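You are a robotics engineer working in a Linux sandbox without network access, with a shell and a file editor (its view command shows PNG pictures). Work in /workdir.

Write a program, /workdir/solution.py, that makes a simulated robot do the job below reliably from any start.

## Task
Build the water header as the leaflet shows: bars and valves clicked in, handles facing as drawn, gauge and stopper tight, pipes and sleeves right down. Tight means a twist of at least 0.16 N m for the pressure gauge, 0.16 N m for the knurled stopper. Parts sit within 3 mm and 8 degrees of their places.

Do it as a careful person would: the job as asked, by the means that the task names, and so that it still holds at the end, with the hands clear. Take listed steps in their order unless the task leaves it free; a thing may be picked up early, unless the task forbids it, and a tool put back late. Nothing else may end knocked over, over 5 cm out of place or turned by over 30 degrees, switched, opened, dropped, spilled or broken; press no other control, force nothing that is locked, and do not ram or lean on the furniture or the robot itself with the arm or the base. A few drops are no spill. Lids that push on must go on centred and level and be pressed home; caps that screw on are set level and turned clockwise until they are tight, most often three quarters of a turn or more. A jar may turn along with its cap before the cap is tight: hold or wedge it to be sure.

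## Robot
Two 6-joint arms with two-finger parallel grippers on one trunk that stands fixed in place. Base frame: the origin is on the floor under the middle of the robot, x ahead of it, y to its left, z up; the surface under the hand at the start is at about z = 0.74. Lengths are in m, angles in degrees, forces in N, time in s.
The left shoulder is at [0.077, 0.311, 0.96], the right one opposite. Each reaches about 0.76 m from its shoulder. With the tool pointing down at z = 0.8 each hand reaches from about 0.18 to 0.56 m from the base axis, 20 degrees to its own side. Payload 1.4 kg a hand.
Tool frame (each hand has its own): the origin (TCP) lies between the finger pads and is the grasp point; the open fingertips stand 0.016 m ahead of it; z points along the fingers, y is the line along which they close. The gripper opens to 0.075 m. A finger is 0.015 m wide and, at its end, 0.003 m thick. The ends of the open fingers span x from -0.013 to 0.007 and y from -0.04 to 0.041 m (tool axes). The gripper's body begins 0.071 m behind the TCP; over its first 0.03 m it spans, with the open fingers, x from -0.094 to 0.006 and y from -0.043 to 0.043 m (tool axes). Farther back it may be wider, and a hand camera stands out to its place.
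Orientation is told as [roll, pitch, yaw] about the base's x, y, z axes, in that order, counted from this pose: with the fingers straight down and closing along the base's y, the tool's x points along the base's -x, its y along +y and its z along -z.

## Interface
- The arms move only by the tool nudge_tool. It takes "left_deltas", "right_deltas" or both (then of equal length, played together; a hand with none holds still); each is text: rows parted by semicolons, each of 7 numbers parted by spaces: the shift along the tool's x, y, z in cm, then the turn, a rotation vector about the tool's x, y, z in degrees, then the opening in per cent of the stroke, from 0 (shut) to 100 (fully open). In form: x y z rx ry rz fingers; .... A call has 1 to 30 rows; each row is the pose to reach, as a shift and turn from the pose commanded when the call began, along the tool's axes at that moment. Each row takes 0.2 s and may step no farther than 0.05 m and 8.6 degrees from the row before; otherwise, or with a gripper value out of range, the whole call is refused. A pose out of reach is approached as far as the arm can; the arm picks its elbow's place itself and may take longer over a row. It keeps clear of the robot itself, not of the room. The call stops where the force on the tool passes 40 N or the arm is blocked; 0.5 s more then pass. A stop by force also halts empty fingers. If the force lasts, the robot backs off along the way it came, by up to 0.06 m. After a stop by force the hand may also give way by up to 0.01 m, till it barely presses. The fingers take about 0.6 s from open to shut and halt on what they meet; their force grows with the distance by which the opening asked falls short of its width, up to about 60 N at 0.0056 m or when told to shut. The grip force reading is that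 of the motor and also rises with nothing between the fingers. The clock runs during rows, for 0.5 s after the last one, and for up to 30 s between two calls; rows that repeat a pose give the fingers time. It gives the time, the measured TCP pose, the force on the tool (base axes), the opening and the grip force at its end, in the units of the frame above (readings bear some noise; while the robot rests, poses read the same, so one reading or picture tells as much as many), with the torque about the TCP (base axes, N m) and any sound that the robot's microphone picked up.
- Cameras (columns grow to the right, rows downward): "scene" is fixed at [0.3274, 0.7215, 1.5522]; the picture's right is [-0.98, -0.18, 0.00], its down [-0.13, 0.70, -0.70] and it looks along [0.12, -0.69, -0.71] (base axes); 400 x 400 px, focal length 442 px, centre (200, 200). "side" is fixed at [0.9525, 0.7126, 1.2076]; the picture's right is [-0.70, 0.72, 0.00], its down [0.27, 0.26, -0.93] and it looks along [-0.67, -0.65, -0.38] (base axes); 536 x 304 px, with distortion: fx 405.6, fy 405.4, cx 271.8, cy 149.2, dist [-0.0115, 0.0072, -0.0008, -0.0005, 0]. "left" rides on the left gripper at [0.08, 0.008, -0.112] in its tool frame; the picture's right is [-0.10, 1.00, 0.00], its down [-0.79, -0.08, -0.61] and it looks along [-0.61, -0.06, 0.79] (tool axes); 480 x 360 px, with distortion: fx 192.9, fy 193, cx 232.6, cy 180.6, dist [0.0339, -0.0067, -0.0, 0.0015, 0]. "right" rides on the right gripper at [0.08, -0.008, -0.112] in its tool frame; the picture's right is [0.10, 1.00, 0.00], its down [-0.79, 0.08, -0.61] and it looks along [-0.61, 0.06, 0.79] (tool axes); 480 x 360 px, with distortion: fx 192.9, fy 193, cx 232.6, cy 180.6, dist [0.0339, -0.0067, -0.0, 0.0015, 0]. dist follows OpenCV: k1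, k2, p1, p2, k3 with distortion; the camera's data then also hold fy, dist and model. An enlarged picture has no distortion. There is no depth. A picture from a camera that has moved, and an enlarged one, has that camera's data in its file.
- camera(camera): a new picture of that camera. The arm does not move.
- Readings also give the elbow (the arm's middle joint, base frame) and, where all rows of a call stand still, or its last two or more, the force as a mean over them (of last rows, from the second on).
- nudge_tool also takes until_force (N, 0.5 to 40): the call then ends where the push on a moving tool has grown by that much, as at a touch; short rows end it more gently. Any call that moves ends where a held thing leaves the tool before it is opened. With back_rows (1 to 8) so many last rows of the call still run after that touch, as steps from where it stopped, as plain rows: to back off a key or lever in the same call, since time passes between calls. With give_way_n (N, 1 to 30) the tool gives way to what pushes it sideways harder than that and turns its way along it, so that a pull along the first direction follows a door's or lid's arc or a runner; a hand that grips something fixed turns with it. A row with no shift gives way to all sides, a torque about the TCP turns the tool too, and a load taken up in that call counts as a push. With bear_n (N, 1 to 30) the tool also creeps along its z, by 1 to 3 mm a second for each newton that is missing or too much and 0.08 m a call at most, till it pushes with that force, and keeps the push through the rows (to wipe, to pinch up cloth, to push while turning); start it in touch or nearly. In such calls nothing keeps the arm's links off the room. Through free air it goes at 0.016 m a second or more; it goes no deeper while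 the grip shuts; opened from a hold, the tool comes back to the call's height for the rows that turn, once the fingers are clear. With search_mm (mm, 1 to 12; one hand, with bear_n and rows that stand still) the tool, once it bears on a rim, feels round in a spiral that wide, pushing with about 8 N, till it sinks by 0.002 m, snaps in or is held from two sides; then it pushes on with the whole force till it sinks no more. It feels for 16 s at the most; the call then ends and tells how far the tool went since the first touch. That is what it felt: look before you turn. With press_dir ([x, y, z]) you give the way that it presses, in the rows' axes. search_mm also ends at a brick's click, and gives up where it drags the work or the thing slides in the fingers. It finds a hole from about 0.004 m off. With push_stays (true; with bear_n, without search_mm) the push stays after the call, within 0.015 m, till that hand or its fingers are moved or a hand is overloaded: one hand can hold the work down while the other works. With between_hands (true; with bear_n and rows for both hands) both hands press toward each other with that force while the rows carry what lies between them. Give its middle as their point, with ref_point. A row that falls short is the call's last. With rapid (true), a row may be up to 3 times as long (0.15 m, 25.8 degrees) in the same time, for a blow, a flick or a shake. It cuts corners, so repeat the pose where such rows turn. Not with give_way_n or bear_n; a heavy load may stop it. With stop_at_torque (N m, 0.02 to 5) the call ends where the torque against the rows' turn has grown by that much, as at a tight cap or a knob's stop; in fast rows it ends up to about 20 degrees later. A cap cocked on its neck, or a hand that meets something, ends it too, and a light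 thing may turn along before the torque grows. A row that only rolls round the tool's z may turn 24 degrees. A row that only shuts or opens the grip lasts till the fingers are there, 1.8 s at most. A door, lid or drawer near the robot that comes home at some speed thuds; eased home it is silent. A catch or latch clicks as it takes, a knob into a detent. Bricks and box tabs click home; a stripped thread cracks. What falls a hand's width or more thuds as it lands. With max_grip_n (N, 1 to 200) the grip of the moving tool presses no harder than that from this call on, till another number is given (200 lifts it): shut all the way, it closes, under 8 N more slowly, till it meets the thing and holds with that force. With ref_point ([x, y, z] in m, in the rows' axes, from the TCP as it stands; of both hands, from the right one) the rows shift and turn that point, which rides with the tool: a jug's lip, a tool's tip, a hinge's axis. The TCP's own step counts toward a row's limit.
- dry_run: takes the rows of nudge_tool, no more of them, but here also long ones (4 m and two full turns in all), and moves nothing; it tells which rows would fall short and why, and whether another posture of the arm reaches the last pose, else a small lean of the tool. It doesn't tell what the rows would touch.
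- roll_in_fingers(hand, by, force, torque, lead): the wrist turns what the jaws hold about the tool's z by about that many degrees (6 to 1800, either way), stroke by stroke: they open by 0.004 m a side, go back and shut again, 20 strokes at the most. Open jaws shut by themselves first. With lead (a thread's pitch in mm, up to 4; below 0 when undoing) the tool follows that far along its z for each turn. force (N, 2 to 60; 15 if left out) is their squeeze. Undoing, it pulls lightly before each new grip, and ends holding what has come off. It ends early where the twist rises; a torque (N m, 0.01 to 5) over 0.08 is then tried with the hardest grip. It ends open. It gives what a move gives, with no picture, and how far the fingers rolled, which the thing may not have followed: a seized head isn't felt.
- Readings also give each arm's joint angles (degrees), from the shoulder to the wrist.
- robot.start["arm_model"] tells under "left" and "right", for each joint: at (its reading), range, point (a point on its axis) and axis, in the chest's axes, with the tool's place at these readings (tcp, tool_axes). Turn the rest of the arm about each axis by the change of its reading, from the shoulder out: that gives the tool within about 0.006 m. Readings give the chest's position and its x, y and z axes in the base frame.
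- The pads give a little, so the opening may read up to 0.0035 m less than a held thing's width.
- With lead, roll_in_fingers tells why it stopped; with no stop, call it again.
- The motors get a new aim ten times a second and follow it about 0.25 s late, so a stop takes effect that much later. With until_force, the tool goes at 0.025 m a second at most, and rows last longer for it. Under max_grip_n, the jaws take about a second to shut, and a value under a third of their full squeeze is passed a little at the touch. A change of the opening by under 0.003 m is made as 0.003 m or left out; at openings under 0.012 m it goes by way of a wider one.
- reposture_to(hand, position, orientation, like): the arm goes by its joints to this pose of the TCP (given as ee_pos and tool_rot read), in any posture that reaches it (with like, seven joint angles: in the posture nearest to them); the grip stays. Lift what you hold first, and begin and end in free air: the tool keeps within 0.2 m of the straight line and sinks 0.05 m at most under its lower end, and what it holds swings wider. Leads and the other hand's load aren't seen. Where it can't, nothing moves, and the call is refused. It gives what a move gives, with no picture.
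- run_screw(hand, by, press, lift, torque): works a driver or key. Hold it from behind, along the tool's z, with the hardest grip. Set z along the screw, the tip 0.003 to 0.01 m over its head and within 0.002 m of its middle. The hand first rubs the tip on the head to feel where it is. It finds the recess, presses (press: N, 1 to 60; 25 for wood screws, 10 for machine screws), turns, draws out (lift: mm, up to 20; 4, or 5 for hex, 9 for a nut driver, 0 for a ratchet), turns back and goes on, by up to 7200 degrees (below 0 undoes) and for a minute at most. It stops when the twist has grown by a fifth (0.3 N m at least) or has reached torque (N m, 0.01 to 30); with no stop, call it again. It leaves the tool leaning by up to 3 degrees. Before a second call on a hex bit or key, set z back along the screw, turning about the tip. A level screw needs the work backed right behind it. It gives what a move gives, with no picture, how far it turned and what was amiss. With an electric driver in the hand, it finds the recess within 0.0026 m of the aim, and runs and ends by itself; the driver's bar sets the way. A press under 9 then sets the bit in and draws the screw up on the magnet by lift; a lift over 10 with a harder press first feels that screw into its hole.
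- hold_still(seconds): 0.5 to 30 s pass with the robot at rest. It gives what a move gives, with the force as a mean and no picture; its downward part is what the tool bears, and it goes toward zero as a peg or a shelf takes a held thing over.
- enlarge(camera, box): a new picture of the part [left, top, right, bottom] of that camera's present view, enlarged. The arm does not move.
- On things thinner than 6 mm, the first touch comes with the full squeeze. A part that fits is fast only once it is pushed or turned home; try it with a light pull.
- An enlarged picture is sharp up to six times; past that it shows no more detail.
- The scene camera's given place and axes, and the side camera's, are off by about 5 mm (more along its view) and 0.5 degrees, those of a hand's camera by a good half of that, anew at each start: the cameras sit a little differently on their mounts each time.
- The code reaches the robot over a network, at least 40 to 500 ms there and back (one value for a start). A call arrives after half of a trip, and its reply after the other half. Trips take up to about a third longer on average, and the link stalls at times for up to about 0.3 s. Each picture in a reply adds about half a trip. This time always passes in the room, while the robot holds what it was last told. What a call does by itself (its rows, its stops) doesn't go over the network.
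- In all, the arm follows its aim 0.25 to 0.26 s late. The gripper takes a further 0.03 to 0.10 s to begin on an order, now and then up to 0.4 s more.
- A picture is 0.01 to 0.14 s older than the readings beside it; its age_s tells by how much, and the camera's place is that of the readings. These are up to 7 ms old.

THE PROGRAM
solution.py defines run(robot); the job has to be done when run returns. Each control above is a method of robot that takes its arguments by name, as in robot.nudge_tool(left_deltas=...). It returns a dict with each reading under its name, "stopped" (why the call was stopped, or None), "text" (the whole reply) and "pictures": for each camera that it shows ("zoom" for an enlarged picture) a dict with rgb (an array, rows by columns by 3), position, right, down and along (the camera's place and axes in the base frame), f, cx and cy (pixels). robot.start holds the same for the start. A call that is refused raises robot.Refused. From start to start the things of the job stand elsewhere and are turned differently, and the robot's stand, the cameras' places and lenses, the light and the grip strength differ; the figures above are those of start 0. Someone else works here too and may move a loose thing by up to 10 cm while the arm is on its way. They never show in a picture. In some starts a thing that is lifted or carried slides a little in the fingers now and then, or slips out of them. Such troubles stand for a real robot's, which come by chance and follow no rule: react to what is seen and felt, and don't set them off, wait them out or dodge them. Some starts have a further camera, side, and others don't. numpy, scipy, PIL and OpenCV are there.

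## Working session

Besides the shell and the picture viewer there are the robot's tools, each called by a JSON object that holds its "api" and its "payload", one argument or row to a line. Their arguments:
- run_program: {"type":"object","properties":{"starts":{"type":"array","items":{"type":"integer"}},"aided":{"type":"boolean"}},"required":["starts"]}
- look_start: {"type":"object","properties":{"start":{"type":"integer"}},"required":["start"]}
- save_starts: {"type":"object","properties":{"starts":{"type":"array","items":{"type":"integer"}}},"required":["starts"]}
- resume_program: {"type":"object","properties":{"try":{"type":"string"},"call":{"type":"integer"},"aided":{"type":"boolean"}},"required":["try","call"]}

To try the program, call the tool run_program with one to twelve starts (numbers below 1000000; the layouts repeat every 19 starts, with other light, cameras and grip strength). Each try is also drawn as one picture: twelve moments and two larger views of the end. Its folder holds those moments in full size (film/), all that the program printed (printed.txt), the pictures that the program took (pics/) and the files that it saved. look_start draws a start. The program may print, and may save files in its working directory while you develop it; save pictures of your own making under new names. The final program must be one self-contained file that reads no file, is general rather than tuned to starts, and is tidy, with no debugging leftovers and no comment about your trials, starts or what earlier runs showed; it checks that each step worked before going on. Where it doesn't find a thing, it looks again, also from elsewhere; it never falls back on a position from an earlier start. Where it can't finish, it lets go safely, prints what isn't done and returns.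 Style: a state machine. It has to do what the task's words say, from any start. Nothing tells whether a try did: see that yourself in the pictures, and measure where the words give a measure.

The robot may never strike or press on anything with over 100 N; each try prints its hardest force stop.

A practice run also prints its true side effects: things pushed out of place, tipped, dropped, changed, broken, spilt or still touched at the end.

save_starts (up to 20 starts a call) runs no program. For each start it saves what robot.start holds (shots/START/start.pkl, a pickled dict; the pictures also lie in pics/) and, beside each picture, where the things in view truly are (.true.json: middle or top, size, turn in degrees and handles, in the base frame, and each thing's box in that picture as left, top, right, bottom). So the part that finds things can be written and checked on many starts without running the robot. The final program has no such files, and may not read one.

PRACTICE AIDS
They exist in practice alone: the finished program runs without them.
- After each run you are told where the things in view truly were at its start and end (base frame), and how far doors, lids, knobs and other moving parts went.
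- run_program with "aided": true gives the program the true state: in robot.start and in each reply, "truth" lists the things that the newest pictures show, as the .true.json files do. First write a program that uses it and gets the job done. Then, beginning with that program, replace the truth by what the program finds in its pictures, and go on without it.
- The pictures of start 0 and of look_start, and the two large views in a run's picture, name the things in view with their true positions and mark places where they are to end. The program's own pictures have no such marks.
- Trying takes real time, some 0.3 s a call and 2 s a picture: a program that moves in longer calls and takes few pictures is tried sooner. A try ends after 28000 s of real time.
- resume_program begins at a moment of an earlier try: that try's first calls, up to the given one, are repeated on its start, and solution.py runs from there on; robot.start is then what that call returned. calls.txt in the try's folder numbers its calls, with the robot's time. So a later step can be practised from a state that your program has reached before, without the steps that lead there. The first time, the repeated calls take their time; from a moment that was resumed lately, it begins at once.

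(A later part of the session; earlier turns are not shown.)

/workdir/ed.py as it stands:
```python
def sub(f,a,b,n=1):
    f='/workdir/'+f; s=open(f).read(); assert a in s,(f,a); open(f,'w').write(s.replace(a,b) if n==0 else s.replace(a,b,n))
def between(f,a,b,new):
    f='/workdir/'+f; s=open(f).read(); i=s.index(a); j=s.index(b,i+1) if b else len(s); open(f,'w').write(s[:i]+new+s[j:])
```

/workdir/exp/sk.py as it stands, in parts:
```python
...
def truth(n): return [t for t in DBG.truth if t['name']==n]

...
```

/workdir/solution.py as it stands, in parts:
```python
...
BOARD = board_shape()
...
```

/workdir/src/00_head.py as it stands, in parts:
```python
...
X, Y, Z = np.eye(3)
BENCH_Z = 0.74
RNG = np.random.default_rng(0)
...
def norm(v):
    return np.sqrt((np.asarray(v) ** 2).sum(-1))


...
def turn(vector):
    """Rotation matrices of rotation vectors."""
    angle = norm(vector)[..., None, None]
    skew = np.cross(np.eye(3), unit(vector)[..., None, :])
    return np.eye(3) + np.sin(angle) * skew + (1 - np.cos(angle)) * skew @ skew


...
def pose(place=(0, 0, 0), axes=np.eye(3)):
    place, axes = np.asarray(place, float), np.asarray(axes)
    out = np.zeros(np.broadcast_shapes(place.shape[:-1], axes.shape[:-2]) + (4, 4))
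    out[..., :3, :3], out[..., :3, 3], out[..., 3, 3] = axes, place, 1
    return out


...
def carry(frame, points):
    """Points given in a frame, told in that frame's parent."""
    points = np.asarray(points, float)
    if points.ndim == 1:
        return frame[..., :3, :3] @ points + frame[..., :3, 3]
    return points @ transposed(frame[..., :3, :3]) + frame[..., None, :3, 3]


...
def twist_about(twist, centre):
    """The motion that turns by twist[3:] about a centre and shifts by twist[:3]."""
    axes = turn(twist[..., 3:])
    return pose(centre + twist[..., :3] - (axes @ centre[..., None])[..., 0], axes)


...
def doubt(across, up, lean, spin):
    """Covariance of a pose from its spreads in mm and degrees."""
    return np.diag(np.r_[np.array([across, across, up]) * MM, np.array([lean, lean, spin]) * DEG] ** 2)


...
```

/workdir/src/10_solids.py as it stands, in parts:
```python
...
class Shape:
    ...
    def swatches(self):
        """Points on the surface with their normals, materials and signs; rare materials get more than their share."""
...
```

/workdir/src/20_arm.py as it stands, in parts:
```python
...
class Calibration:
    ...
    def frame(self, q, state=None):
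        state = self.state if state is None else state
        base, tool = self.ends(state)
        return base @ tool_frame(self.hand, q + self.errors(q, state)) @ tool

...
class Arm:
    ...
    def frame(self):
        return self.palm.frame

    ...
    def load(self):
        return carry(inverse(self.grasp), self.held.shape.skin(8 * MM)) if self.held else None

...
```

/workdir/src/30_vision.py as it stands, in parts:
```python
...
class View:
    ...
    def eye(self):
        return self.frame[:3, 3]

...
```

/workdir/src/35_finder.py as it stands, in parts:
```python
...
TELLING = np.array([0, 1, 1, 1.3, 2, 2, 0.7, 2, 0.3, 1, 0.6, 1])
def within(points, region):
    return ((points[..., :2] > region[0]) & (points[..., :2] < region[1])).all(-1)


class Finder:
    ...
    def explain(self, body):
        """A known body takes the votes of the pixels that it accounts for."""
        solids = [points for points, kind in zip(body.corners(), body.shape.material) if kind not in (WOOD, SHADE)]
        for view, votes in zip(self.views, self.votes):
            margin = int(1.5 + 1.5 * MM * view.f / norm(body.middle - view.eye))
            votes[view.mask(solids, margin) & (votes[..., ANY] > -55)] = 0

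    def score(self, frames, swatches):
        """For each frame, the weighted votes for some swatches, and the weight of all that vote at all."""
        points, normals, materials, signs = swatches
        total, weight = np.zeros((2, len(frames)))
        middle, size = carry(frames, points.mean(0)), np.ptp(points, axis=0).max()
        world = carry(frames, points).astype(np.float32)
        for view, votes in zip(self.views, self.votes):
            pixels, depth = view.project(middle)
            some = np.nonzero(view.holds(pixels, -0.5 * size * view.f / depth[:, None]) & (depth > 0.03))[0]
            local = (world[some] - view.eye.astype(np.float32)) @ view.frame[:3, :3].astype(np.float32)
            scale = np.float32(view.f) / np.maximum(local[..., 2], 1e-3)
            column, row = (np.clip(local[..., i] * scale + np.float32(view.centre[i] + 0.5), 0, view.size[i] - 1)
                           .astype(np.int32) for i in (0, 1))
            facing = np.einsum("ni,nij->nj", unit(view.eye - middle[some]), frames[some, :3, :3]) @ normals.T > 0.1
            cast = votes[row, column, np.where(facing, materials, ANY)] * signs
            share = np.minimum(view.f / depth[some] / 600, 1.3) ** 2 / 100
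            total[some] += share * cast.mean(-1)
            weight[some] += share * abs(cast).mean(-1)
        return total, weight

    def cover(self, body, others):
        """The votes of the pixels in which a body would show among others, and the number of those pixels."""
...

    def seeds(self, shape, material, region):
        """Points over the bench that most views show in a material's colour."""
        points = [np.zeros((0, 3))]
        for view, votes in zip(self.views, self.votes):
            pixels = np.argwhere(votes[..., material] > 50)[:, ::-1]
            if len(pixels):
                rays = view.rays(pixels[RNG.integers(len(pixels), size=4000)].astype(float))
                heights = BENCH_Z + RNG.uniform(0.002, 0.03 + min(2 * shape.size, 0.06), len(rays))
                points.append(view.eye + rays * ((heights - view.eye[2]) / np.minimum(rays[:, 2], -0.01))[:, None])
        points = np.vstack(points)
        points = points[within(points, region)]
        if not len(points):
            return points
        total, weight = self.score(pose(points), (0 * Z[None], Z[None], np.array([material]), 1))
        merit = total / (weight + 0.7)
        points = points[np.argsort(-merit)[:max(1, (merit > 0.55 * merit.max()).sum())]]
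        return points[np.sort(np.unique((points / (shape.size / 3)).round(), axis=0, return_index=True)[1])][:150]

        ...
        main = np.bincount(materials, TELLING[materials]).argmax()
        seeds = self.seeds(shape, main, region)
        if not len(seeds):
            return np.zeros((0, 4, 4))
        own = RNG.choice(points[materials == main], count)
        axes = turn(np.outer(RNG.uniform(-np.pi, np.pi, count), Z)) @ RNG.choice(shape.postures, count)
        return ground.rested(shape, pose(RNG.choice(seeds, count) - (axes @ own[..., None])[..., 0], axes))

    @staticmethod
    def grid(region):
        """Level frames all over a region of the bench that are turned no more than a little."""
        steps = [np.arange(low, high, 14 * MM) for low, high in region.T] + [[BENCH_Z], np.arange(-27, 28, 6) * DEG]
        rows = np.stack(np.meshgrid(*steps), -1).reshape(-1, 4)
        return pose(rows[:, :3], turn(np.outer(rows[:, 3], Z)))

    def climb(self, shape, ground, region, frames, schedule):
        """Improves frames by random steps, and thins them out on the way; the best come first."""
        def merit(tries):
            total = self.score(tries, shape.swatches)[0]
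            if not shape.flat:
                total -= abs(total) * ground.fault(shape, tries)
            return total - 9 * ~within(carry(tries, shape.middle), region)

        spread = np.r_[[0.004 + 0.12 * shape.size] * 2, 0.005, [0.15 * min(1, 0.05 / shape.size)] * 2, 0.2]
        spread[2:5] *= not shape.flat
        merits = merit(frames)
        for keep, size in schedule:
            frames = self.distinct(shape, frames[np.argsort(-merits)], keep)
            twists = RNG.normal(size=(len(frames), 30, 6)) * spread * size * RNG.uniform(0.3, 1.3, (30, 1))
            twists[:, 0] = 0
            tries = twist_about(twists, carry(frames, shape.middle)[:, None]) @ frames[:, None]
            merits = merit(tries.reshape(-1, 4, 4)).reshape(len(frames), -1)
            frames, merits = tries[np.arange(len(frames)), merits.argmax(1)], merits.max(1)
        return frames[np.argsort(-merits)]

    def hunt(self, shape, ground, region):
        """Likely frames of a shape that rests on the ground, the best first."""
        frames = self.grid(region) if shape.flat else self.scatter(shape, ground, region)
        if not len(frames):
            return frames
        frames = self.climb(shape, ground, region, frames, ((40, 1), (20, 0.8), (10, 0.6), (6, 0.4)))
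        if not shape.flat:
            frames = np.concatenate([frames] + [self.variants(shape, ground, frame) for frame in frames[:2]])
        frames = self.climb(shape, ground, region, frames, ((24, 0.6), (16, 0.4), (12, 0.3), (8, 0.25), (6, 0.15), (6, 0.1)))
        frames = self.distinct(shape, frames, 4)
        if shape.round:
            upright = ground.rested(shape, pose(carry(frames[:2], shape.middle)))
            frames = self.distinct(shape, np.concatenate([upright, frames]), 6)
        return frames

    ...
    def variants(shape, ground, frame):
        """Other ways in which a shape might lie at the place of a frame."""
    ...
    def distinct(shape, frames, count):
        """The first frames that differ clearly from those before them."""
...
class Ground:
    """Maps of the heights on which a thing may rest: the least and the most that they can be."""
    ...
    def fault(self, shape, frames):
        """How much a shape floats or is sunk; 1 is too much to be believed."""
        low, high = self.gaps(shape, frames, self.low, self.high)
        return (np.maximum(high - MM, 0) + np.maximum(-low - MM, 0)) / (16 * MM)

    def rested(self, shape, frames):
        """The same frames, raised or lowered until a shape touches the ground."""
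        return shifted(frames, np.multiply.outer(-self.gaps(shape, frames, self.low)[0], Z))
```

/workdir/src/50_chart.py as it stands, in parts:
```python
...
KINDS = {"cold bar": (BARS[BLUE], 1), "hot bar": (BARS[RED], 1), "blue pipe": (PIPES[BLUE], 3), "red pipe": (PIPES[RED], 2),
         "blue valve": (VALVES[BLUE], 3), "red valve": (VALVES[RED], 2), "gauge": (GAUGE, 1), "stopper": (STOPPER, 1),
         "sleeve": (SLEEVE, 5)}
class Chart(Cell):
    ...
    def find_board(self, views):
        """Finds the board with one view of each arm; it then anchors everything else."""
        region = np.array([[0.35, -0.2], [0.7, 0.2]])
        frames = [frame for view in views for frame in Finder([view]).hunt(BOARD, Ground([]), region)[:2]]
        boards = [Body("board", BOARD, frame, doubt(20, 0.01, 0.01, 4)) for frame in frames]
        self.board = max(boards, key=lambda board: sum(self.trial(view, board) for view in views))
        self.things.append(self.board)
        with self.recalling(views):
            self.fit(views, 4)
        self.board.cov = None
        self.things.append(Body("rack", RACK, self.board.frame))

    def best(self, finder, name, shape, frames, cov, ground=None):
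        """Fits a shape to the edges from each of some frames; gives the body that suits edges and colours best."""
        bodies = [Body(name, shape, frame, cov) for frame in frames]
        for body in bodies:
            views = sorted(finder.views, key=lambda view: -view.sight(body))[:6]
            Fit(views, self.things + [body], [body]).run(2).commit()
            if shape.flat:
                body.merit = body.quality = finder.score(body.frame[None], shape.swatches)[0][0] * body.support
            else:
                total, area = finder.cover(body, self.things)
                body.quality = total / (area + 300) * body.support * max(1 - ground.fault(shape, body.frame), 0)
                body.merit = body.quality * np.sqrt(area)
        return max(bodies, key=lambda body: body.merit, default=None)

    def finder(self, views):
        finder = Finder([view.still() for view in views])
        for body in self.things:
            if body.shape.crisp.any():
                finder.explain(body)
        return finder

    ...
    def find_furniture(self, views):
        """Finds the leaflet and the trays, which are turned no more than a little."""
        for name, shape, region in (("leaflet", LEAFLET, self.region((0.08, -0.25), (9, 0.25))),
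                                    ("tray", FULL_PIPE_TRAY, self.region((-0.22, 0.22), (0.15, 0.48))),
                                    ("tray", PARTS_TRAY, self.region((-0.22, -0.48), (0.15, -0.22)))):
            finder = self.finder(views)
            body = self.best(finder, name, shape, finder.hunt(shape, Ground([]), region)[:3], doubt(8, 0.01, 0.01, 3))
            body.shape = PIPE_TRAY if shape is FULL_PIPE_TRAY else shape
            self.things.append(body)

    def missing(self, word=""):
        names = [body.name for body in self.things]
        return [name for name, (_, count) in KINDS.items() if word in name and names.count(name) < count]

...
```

View /workdir/tmp/m.png

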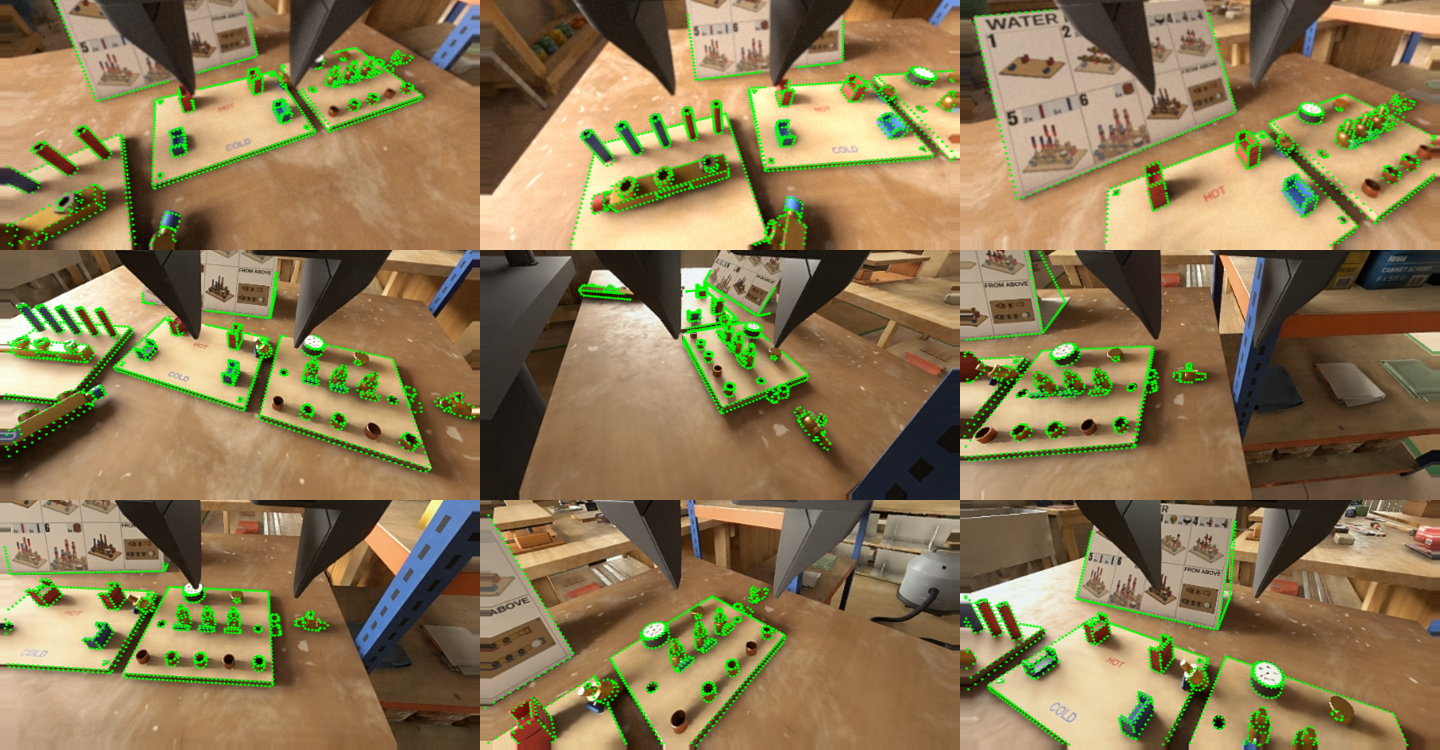

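```bash
cd /workdir; python - <<'E'
from ed import *
between('src/35_finder.py','    def seeds(','    @staticmethod\n    def grid','''    def places(self, shape, region):
        """Clusters of points over the bench that most views show in a shape's main colour, the plainest first."""
        material, points = shape.swatches[2][self.main_swatches(shape)[0]], [np.zeros((0, 3))]
        for view, votes in zip(self.views, self.votes):
            pixels = np.argwhere(votes[..., material] > 40)[:, ::-1]
            if len(pixels):
                rays = view.rays(RNG.choice(pixels, 5000) + RNG.uniform(-0.5, 0.5, (5000, 2)))
                heights = BENCH_Z + RNG.uniform(0.002, 0.04 + min(2 * shape.size, 0.05), len(rays))
                points.append(view.eye + rays * ((heights - view.eye[2]) / np.minimum(rays[:, 2], -0.01))[:, None])
        points = np.vstack(points)
        points = points[within(points, region)]
        total, weight = self.score(pose(points), (0 * Z[None], Z[None], np.array([material]), 1))
        order = np.argsort(-total / (weight + 0.7))
        points, merits = points[order], (total / (weight + 0.7))[order]
        while len(points) and merits[0] > 0.15:
            near = norm((points - points[0])[:, :2]) < (2 * shape.size if shape.size > 0.06 else 0.012 + 0.4 * shape.size)
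            yield points[near & (merits > 0.6 * merits[0])]
            points, merits = points[~near], merits[~near]

    @staticmethod
    def main_swatches(shape):
        materials = shape.swatches[2]
        return np.nonzero(materials == np.bincount(materials, TELLING[materials]).argmax())[0]

    def scatter(self, shape, ground, seeds):
        """Random frames in which a shape rests on the ground and has a swatch of its main colour over a seed."""
        count = int(20000 * shape.size)
        own = shape.swatches[0][RNG.choice(self.main_swatches(shape), count)]
        axes = turn(np.outer(RNG.uniform(-np.pi, np.pi, count), Z)) @ RNG.choice(shape.postures, count)
        return ground.rested(shape, pose(RNG.choice(seeds, count) - (axes @ own[..., None])[..., 0], axes))

''')
between('src/35_finder.py','    def hunt(','    @staticmethod\n    def variants','''    def hunt_flat(self, shape, region):
        """Likely frames of a flat shape in a region, the best first."""
        frames = self.climb(shape, None, self.grid(region), ((30, 0.5), (12, 0.4), (6, 0.25), (4, 0.15), (3, 0.1)))
        return frames[within(carry(frames, shape.middle), region)]

    def hunt(self, shape, ground, seeds):
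        """Likely frames of a part that has its main colour at some seeds."""
        frames = self.climb(shape, ground, self.scatter(shape, ground, seeds), ((12, 1), (8, 0.7), (5, 0.5)))
        frames = np.concatenate([frames, self.variants(shape, ground, frames[0])])
        frames = self.climb(shape, ground, frames, ((14, 0.6), (10, 0.4), (7, 0.3), (5, 0.2), (4, 0.1)))
        frames = self.distinct(shape, frames, 3)
        if shape.round:
            upright = ground.rested(shape, pose(carry(frames[:1], shape.middle)))
            frames = self.distinct(shape, np.concatenate([upright, frames]), 4)
        return frames

''')
sub('src/35_finder.py','def climb(self, shape, ground, region, frames, schedule)','def climb(self, shape, ground, frames, schedule)')
between('src/35_finder.py','            if not shape.flat:\n                total -=','\n\n        spread =','''            return total if shape.flat else total - abs(total) * ground.fault(shape, tries)''')
sub('src/50_chart.py','hunt(BOARD, Ground([]), region)','hunt_flat(BOARD, region)')
sub('src/50_chart.py','finder.hunt(shape, Ground([]), region)[:3]','finder.hunt_flat(shape, region)')
between('src/50_chart.py','''            if shape.flat:
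                body.merit''','    def finder(','''            self.rate(body, finder, ground)
        return max(bodies, key=lambda body: body.merit, default=None)

    def rate(self, body, finder, ground):
        """Quality tells how well a body suits the pictures; merit also counts how much of them it accounts for."""
        if body.shape.flat:
            body.merit = body.quality = finder.score(body.frame[None], body.shape.swatches)[0][0] * body.support
        else:
            total, area = finder.cover(body, self.things)
            body.quality = total / (area + 300) * body.support * max(1 - ground.fault(body.shape, body.frame), 0)
            body.merit = body.quality * np.sqrt(area)

''')
between('src/50_chart.py','    def missing(',None,'''    def missing(self, names=KINDS):
        """The names of the parts that haven't been found, one for each."""
        found = [body.name for body in self.things]
        return [name for name in names for _ in range(KINDS[name][1] - found.count(name))]

    def candidates(self, finder, ground, name, region):
        """The best body of a kind at each likely place, until there are enough good ones."""
        shape, bodies = KINDS[name][0], []
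        for _, seeds in zip(range(10), finder.places(shape, region)):
            bodies.append(self.best(finder, name, shape, finder.hunt(shape, ground, seeds), doubt(2, 2, 5, 5), ground))
            good = [body for body in bodies if body.quality > 0.27]
            if len(good) and len(finder.distinct(shape, np.array([b.frame for b in good]), 9)) >= len(self.missing([name])):
                break
        return bodies

    def find_parts(self, views, region):
        """Finds the parts that are missing: the big before the small, and the plain cases first."""
        finder, ground, names, pool = self.finder(views), Ground(self.things), list(KINDS), []
        for group, least in ((names[:2], 0.2), (names[2:4], 0.2), (names[4:], 0.17), (names, 0.13), (names, 0.09)):
            for name in dict.fromkeys(self.missing(group)):
                pool += self.candidates(finder, ground, name, region)
            while True:
                open_ones = [body for body in pool if body.quality > least and body.name in self.missing(group)]
                if not open_ones:
                    break
                chosen = max(open_ones, key=lambda body: body.merit)
                self.things.append(chosen)
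                finder.explain(chosen)
                pool.remove(chosen)
                for body in pool:
                    if norm(body.middle - chosen.middle) < body.shape.size + chosen.shape.size:
                        self.rate(body, finder, ground)
''')
sub('src/35_finder.py',"middle, size = carry(frames, points.mean(0))","middle, size = carry(frames, points.mean(0))")
E
./T exp/t_chart.py
```

```text
0 20 ba41 ba39 pi63 pi57 pi55 pi53 pi47 ga50 st62 va36 va39 va35 va34 va37 sl34 sl34 sl33 sl29 sl24
0      MISSING [] 
1 40 ba38 pi63 pi59 pi40 pi39 pi38 ga56 va43 va36 va29 va28 sl37 sl37 sl34 sl23 sl17 ba32 va32 st27
1      MISSING [] sleeve e1 dz-0 tilt 14/0 q0.17
2 21 ba35 ba37 pi67 pi51 pi54 pi54 pi50 ga57 va48 va36 st62 va37 va39 va33 sl51 sl45 sl48 sl45 sl44
2      MISSING [] 
3 19 ba39 ba40 pi63 pi62 pi55 pi46 pi47 va45 ga54 va45 va41 va38 va35 st38 sl34 sl27 sl31 sl28 sl28
3      MISSING [] 
4 19 ba42 ba36 pi68 pi68 pi49 pi53 pi45 ga49 st58 va39 va30 va31 va27 sl39 sl38 va23 sl37 sl32 sl33
4      MISSING [] 
5 21 ba48 ba45 pi68 pi64 pi61 pi56 pi50 ga47 va46 va41 va36 va36 va33 sl41 st41 sl35 sl33 sl30 sl31
5      MISSING [] 
6 19 ba50 ba48 pi70 pi67 pi58 pi60 pi63 ga59 va46 va38 va42 va42 st49 va34 sl41 sl42 sl37 sl35 sl33
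6      MISSING [] 
7 38 ba39 pi64 pi58 pi46 pi44 pi37 ga38 va46 va33 va34 va34 sl48 sl42 sl41 sl36 sl27 ba22 va22 st33
7      MISSING [] cold bar e17 dz-3 tilt 103/67 q0.22
8 47 pi57 pi54 pi35 pi33 pi22 ga43 va33 va31 va19 sl32 sl34 sl27 sl28 sl26 ba30 va36 st47 va26 ba23
8      MISSING [] blue pipe e1 dz-3 tilt 4/0 q0.22
9 23 ba36 ba36 pi59 pi58 pi42 pi42 pi35 ga55 st55 va33 va30 va27 va22 sl36 sl36 va23 sl31 sl31 sl27
9      MISSING [] sleeve e1 dz1 tilt 88/0 q0.27
10 37 pi68 pi60 pi51 pi53 pi51 ga59 va41 va36 va35 va33 sl41 sl39 sl39 sl38 st24 sl30 ba38 ba22 va24
10      MISSING [] cold bar e16 dz1 tilt 88/91 q0.22
11 21 ba44 ba30 pi70 pi67 pi57 pi55 pi40 ga56 va45 st61 va39 va39 va34 va30 sl42 sl31 sl30 sl24 sl21
11      MISSING [] 
12 23 ba42 ba38 pi64 pi49 pi49 pi46 pi44 ga39 va40 va29 va31 sl50 va30 st44 sl41 sl44 sl42 va25 sl39
12      MISSING [] 
13 27 ba38 pi71 pi70 pi59 pi57 pi63 ga58 va49 va40 va40 va37 va31 sl39 sl40 sl39 sl37 st23 sl23 ba32
13      MISSING [] 
14 22 ba52 ba47 pi66 pi64 pi54 pi54 pi51 ga61 va53 va49 va46 va38 va41 sl36 sl35 sl33 sl30 st70
14      MISSING ['sleeve'] 
15 26 ba41 ba20 pi68 pi61 pi49 pi43 pi42 ga33 va39 st56 va35 va29 va32 va28 sl42 sl39 sl30 sl26 sl25
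15      MISSING [] cold bar e14 dz3 tilt 80/101 q0.20
16 29 ba37 ba31 pi62 pi61 pi50 pi33 pi26 st56 va32 va29 va26 va27 sl38 ga20 va23 sl29 sl30 sl29 sl24
16      MISSING [] 
17 21 ba39 ba35 pi65 pi63 pi53 pi48 pi47 ga55 st67 va43 va38 va43 va34 va30 sl37 sl34 sl31 sl31 sl29
17      MISSING [] 
18 36 ba30 pi58 pi54 pi37 pi29 pi30 ga40 va49 va39 va35 va31 sl35 sl39 sl39 sl38 sl26 ba28 va37 st31
18      MISSING [] 
```

```bash
cd /workdir; python - <<'E'
from ed import *
sub('src/35_finder.py','(2 * shape.size if shape.size > 0.06 else 0.012 + 0.4 * shape.size)','0.012 + 0.5 * shape.size')
between('src/35_finder.py','        spread = np.r_','        merits = merit(frames)','''        half = (shape.high - shape.low) / 2
        spread = np.r_[0.004 + 0.12 * half, np.clip(0.007 / np.sqrt(half @ half - half ** 2), 0, 0.25)]
        spread[2:5] *= not shape.flat
''')
sub('src/35_finder.py','tries = twist_about(twists, carry(frames, shape.middle)[:, None]) @ frames[:, None]','tries = frames[:, None] @ twist_about(twists, shape.middle)')
sub('src/35_finder.py','''twists = RNG.normal(size=(len(frames), 30, 6)) * spread * size * RNG.uniform(0.3, 1.3, (30, 1))
''','''twists = RNG.normal(size=(len(frames), 30, 6)) * spread * size * RNG.uniform(0.3, 1.6, (30, 1))
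            twists *= RNG.random(twists.shape) < 0.6
''')
sub('src/35_finder.py','((30, 0.5), (12, 0.4), (6, 0.25), (4, 0.15), (3, 0.1))','((30, 0.6), (12, 0.5), (6, 0.3), (4, 0.2), (3, 0.1))')
sub('src/35_finder.py','((12, 1), (8, 0.7), (5, 0.5))','((16, 1), (10, 1), (6, 0.7), (4, 0.5))')
sub('src/35_finder.py','((14, 0.6), (10, 0.4), (7, 0.3), (5, 0.2), (4, 0.1))','((16, 0.8), (12, 0.6), (8, 0.5), (5, 0.3), (4, 0.15))')
sub('src/50_chart.py','''            body.merit = body.quality * np.sqrt(area)
''','''            body.merit = body.quality * np.sqrt(area) * (1.15 if body.frame[2, 2] > 0.95 else 1)
''')
E
./T exp/t_chart.py | grep -v "MISSING \[\] $" | cut -c1-150; python -c "
import pickle
for t in pickle.load(open('/workdir/data/truth.pkl','rb'))[14]: print(t['name'],t['centre'],t['tilt']) if 'sleeve' in t['name'] else 0"
```

```text
0 23 ba41 ba39 pi63 pi58 pi55 pi52 pi48 ga50 st61 va39 va36 va34 va36 va38 sl34 sl35 sl33 sl30 sl24
1 22 ba38 ba32 pi63 pi59 pi41 pi41 pi38 ga55 va44 va37 va33 va29 va29 sl38 sl38 sl35 st27 sl19 sl17
1      MISSING [] sleeve e3 dz3 tilt 16/90 q0.19; sleeve e0 dz-0 tilt 15/0 q0.17
2 20 ba38 ba33 pi67 pi51 pi57 pi50 pi50 ga56 va48 va36 st63 va41 va35 sl52 sl46 sl49 va30 sl46 sl45
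3 21 ba39 ba40 pi64 pi61 pi55 pi47 pi47 va43 ga54 va44 va42 va38 va35 st38 sl34 sl27 sl31 sl28 sl27
4 21 ba43 ba33 pi67 pi68 pi49 pi53 pi50 ga46 st58 va39 va30 va30 va26 sl39 sl40 va23 sl38 sl34 sl34
5 23 ba48 ba44 pi68 pi64 pi61 pi56 pi50 ga47 va46 va41 va36 va36 va33 sl41 st41 sl35 sl33 sl29 sl35
6 21 ba50 ba48 pi70 pi68 pi58 pi60 pi62 ga59 va46 va38 va42 va34 st51 va41 sl41 sl42 sl37 sl36 sl33
7 38 ba39 pi62 pi59 pi48 pi46 pi38 ga49 va46 va32 va35 va34 sl46 sl42 sl39 sl36 sl30 ba32 st34 va22
7      MISSING [] cold bar e2 dz3 tilt 66/67 q0.32
8 45 ba30 ba24 pi57 pi54 pi34 pi32 pi28 va32 va33 va29 ga21 va27 st36 sl34 sl32 sl28 sl26 sl14
8      MISSING ['blue valve'] sleeve e116 dz-15 tilt 81/0 q0.14
9 26 ba36 ba36 pi59 pi58 pi41 pi42 pi33 ga54 st55 va33 va30 va27 sl39 sl37 va23 sl31 va23 sl32 sl26
10 20 ba38 ba42 pi68 pi60 pi51 pi54 pi51 ga58 st60 va41 va37 va33 va33 sl40 sl37 sl36 sl37 va25 sl29
11 24 ba44 ba28 pi70 pi67 pi55 pi55 pi37 ga55 va45 st61 va39 va39 va34 va29 sl31 sl29 sl37 sl25 sl21
12 25 ba41 ba38 pi64 pi50 pi49 pi46 pi44 ga39 va40 va29 sl49 va30 st44 sl44 va30 sl40 sl42 va25 sl38
13 22 ba38 ba34 pi71 pi70 pi59 pi57 pi61 ga59 va49 va40 va38 va40 va30 st45 sl38 sl39 sl38 sl37 sl24
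14 26 ba53 ba47 pi66 pi64 pi55 pi54 pi51 ga61 va53 va49 va45 va39 va41 sl36 sl33 sl36 sl29 st69
14      MISSING ['sleeve'] 
15 25 ba42 ba39 pi68 pi60 pi49 pi42 pi43 ga29 st57 va37 va29 va32 va33 va28 sl40 sl39 sl29 sl26 sl25
16 32 ba37 ba31 pi62 pi61 pi49 pi33 pi27 st55 va31 va31 va28 sl36 va24 ga20 va23 sl29 sl31 sl25 sl28
17 22 ba39 ba35 pi65 pi63 pi49 pi52 pi45 ga55 st68 va43 va38 va43 va35 va30 sl37 sl34 sl31 sl31 sl30
18 29 ba30 ba22 pi58 pi54 pi37 pi29 pi31 ga48 va49 va40 va39 va36 va31 sl35 sl38 sl37 sl37 sl26 st32
copper sleeve [0.342, -0.488, 0.748] 0
copper sleeve [0.33, -0.401, 0.764] 0
copper sleeve [0.329, -0.351, 0.764] 0
copper sleeve [0.328, -0.301, 0.764] 0
copper sleeve [0.347, -0.205, 0.749] 90
```

```bash
cd /workdir
grep -h "call" runs/0[1-3]*/log.txt | sed 's/.*| //' | sed 's/[-0-9.]\+/N/g' | sort | uniq -c | sort -rn | cut -c1-330 | head -20
```

```text
     63 left joints allow a turn about the tool's z of: [N, N] / stops so far: N
     62 left joints allow a turn about the tool's z of: [N, N]
      9 
      7 right joints allow a turn about the tool's z of: [N, N]
      6 left joints allow a turn about the tool's z of: [N, N] / stops so far: N / stopped in row N (left hand): the arm was blocked (hand on something outside); the commanded pose is now the measured one
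      3 stops so far: N
      1 the left tool went since the first touch: [N, N, N]
      1 left joints allow a turn about the tool's z of: [N, N] / stops so far: N / stopped in row N (left hand): the arm was blocked; the commanded pose is now the measured one
      1 left joints allow a turn about the tool's z of: [N, N] / heard: snap
      1 left hand out of reach, approached as far as the arm can: row N (row N: the arm would meet the other arm; short by N m and N degrees)
      1 heard: snap
```

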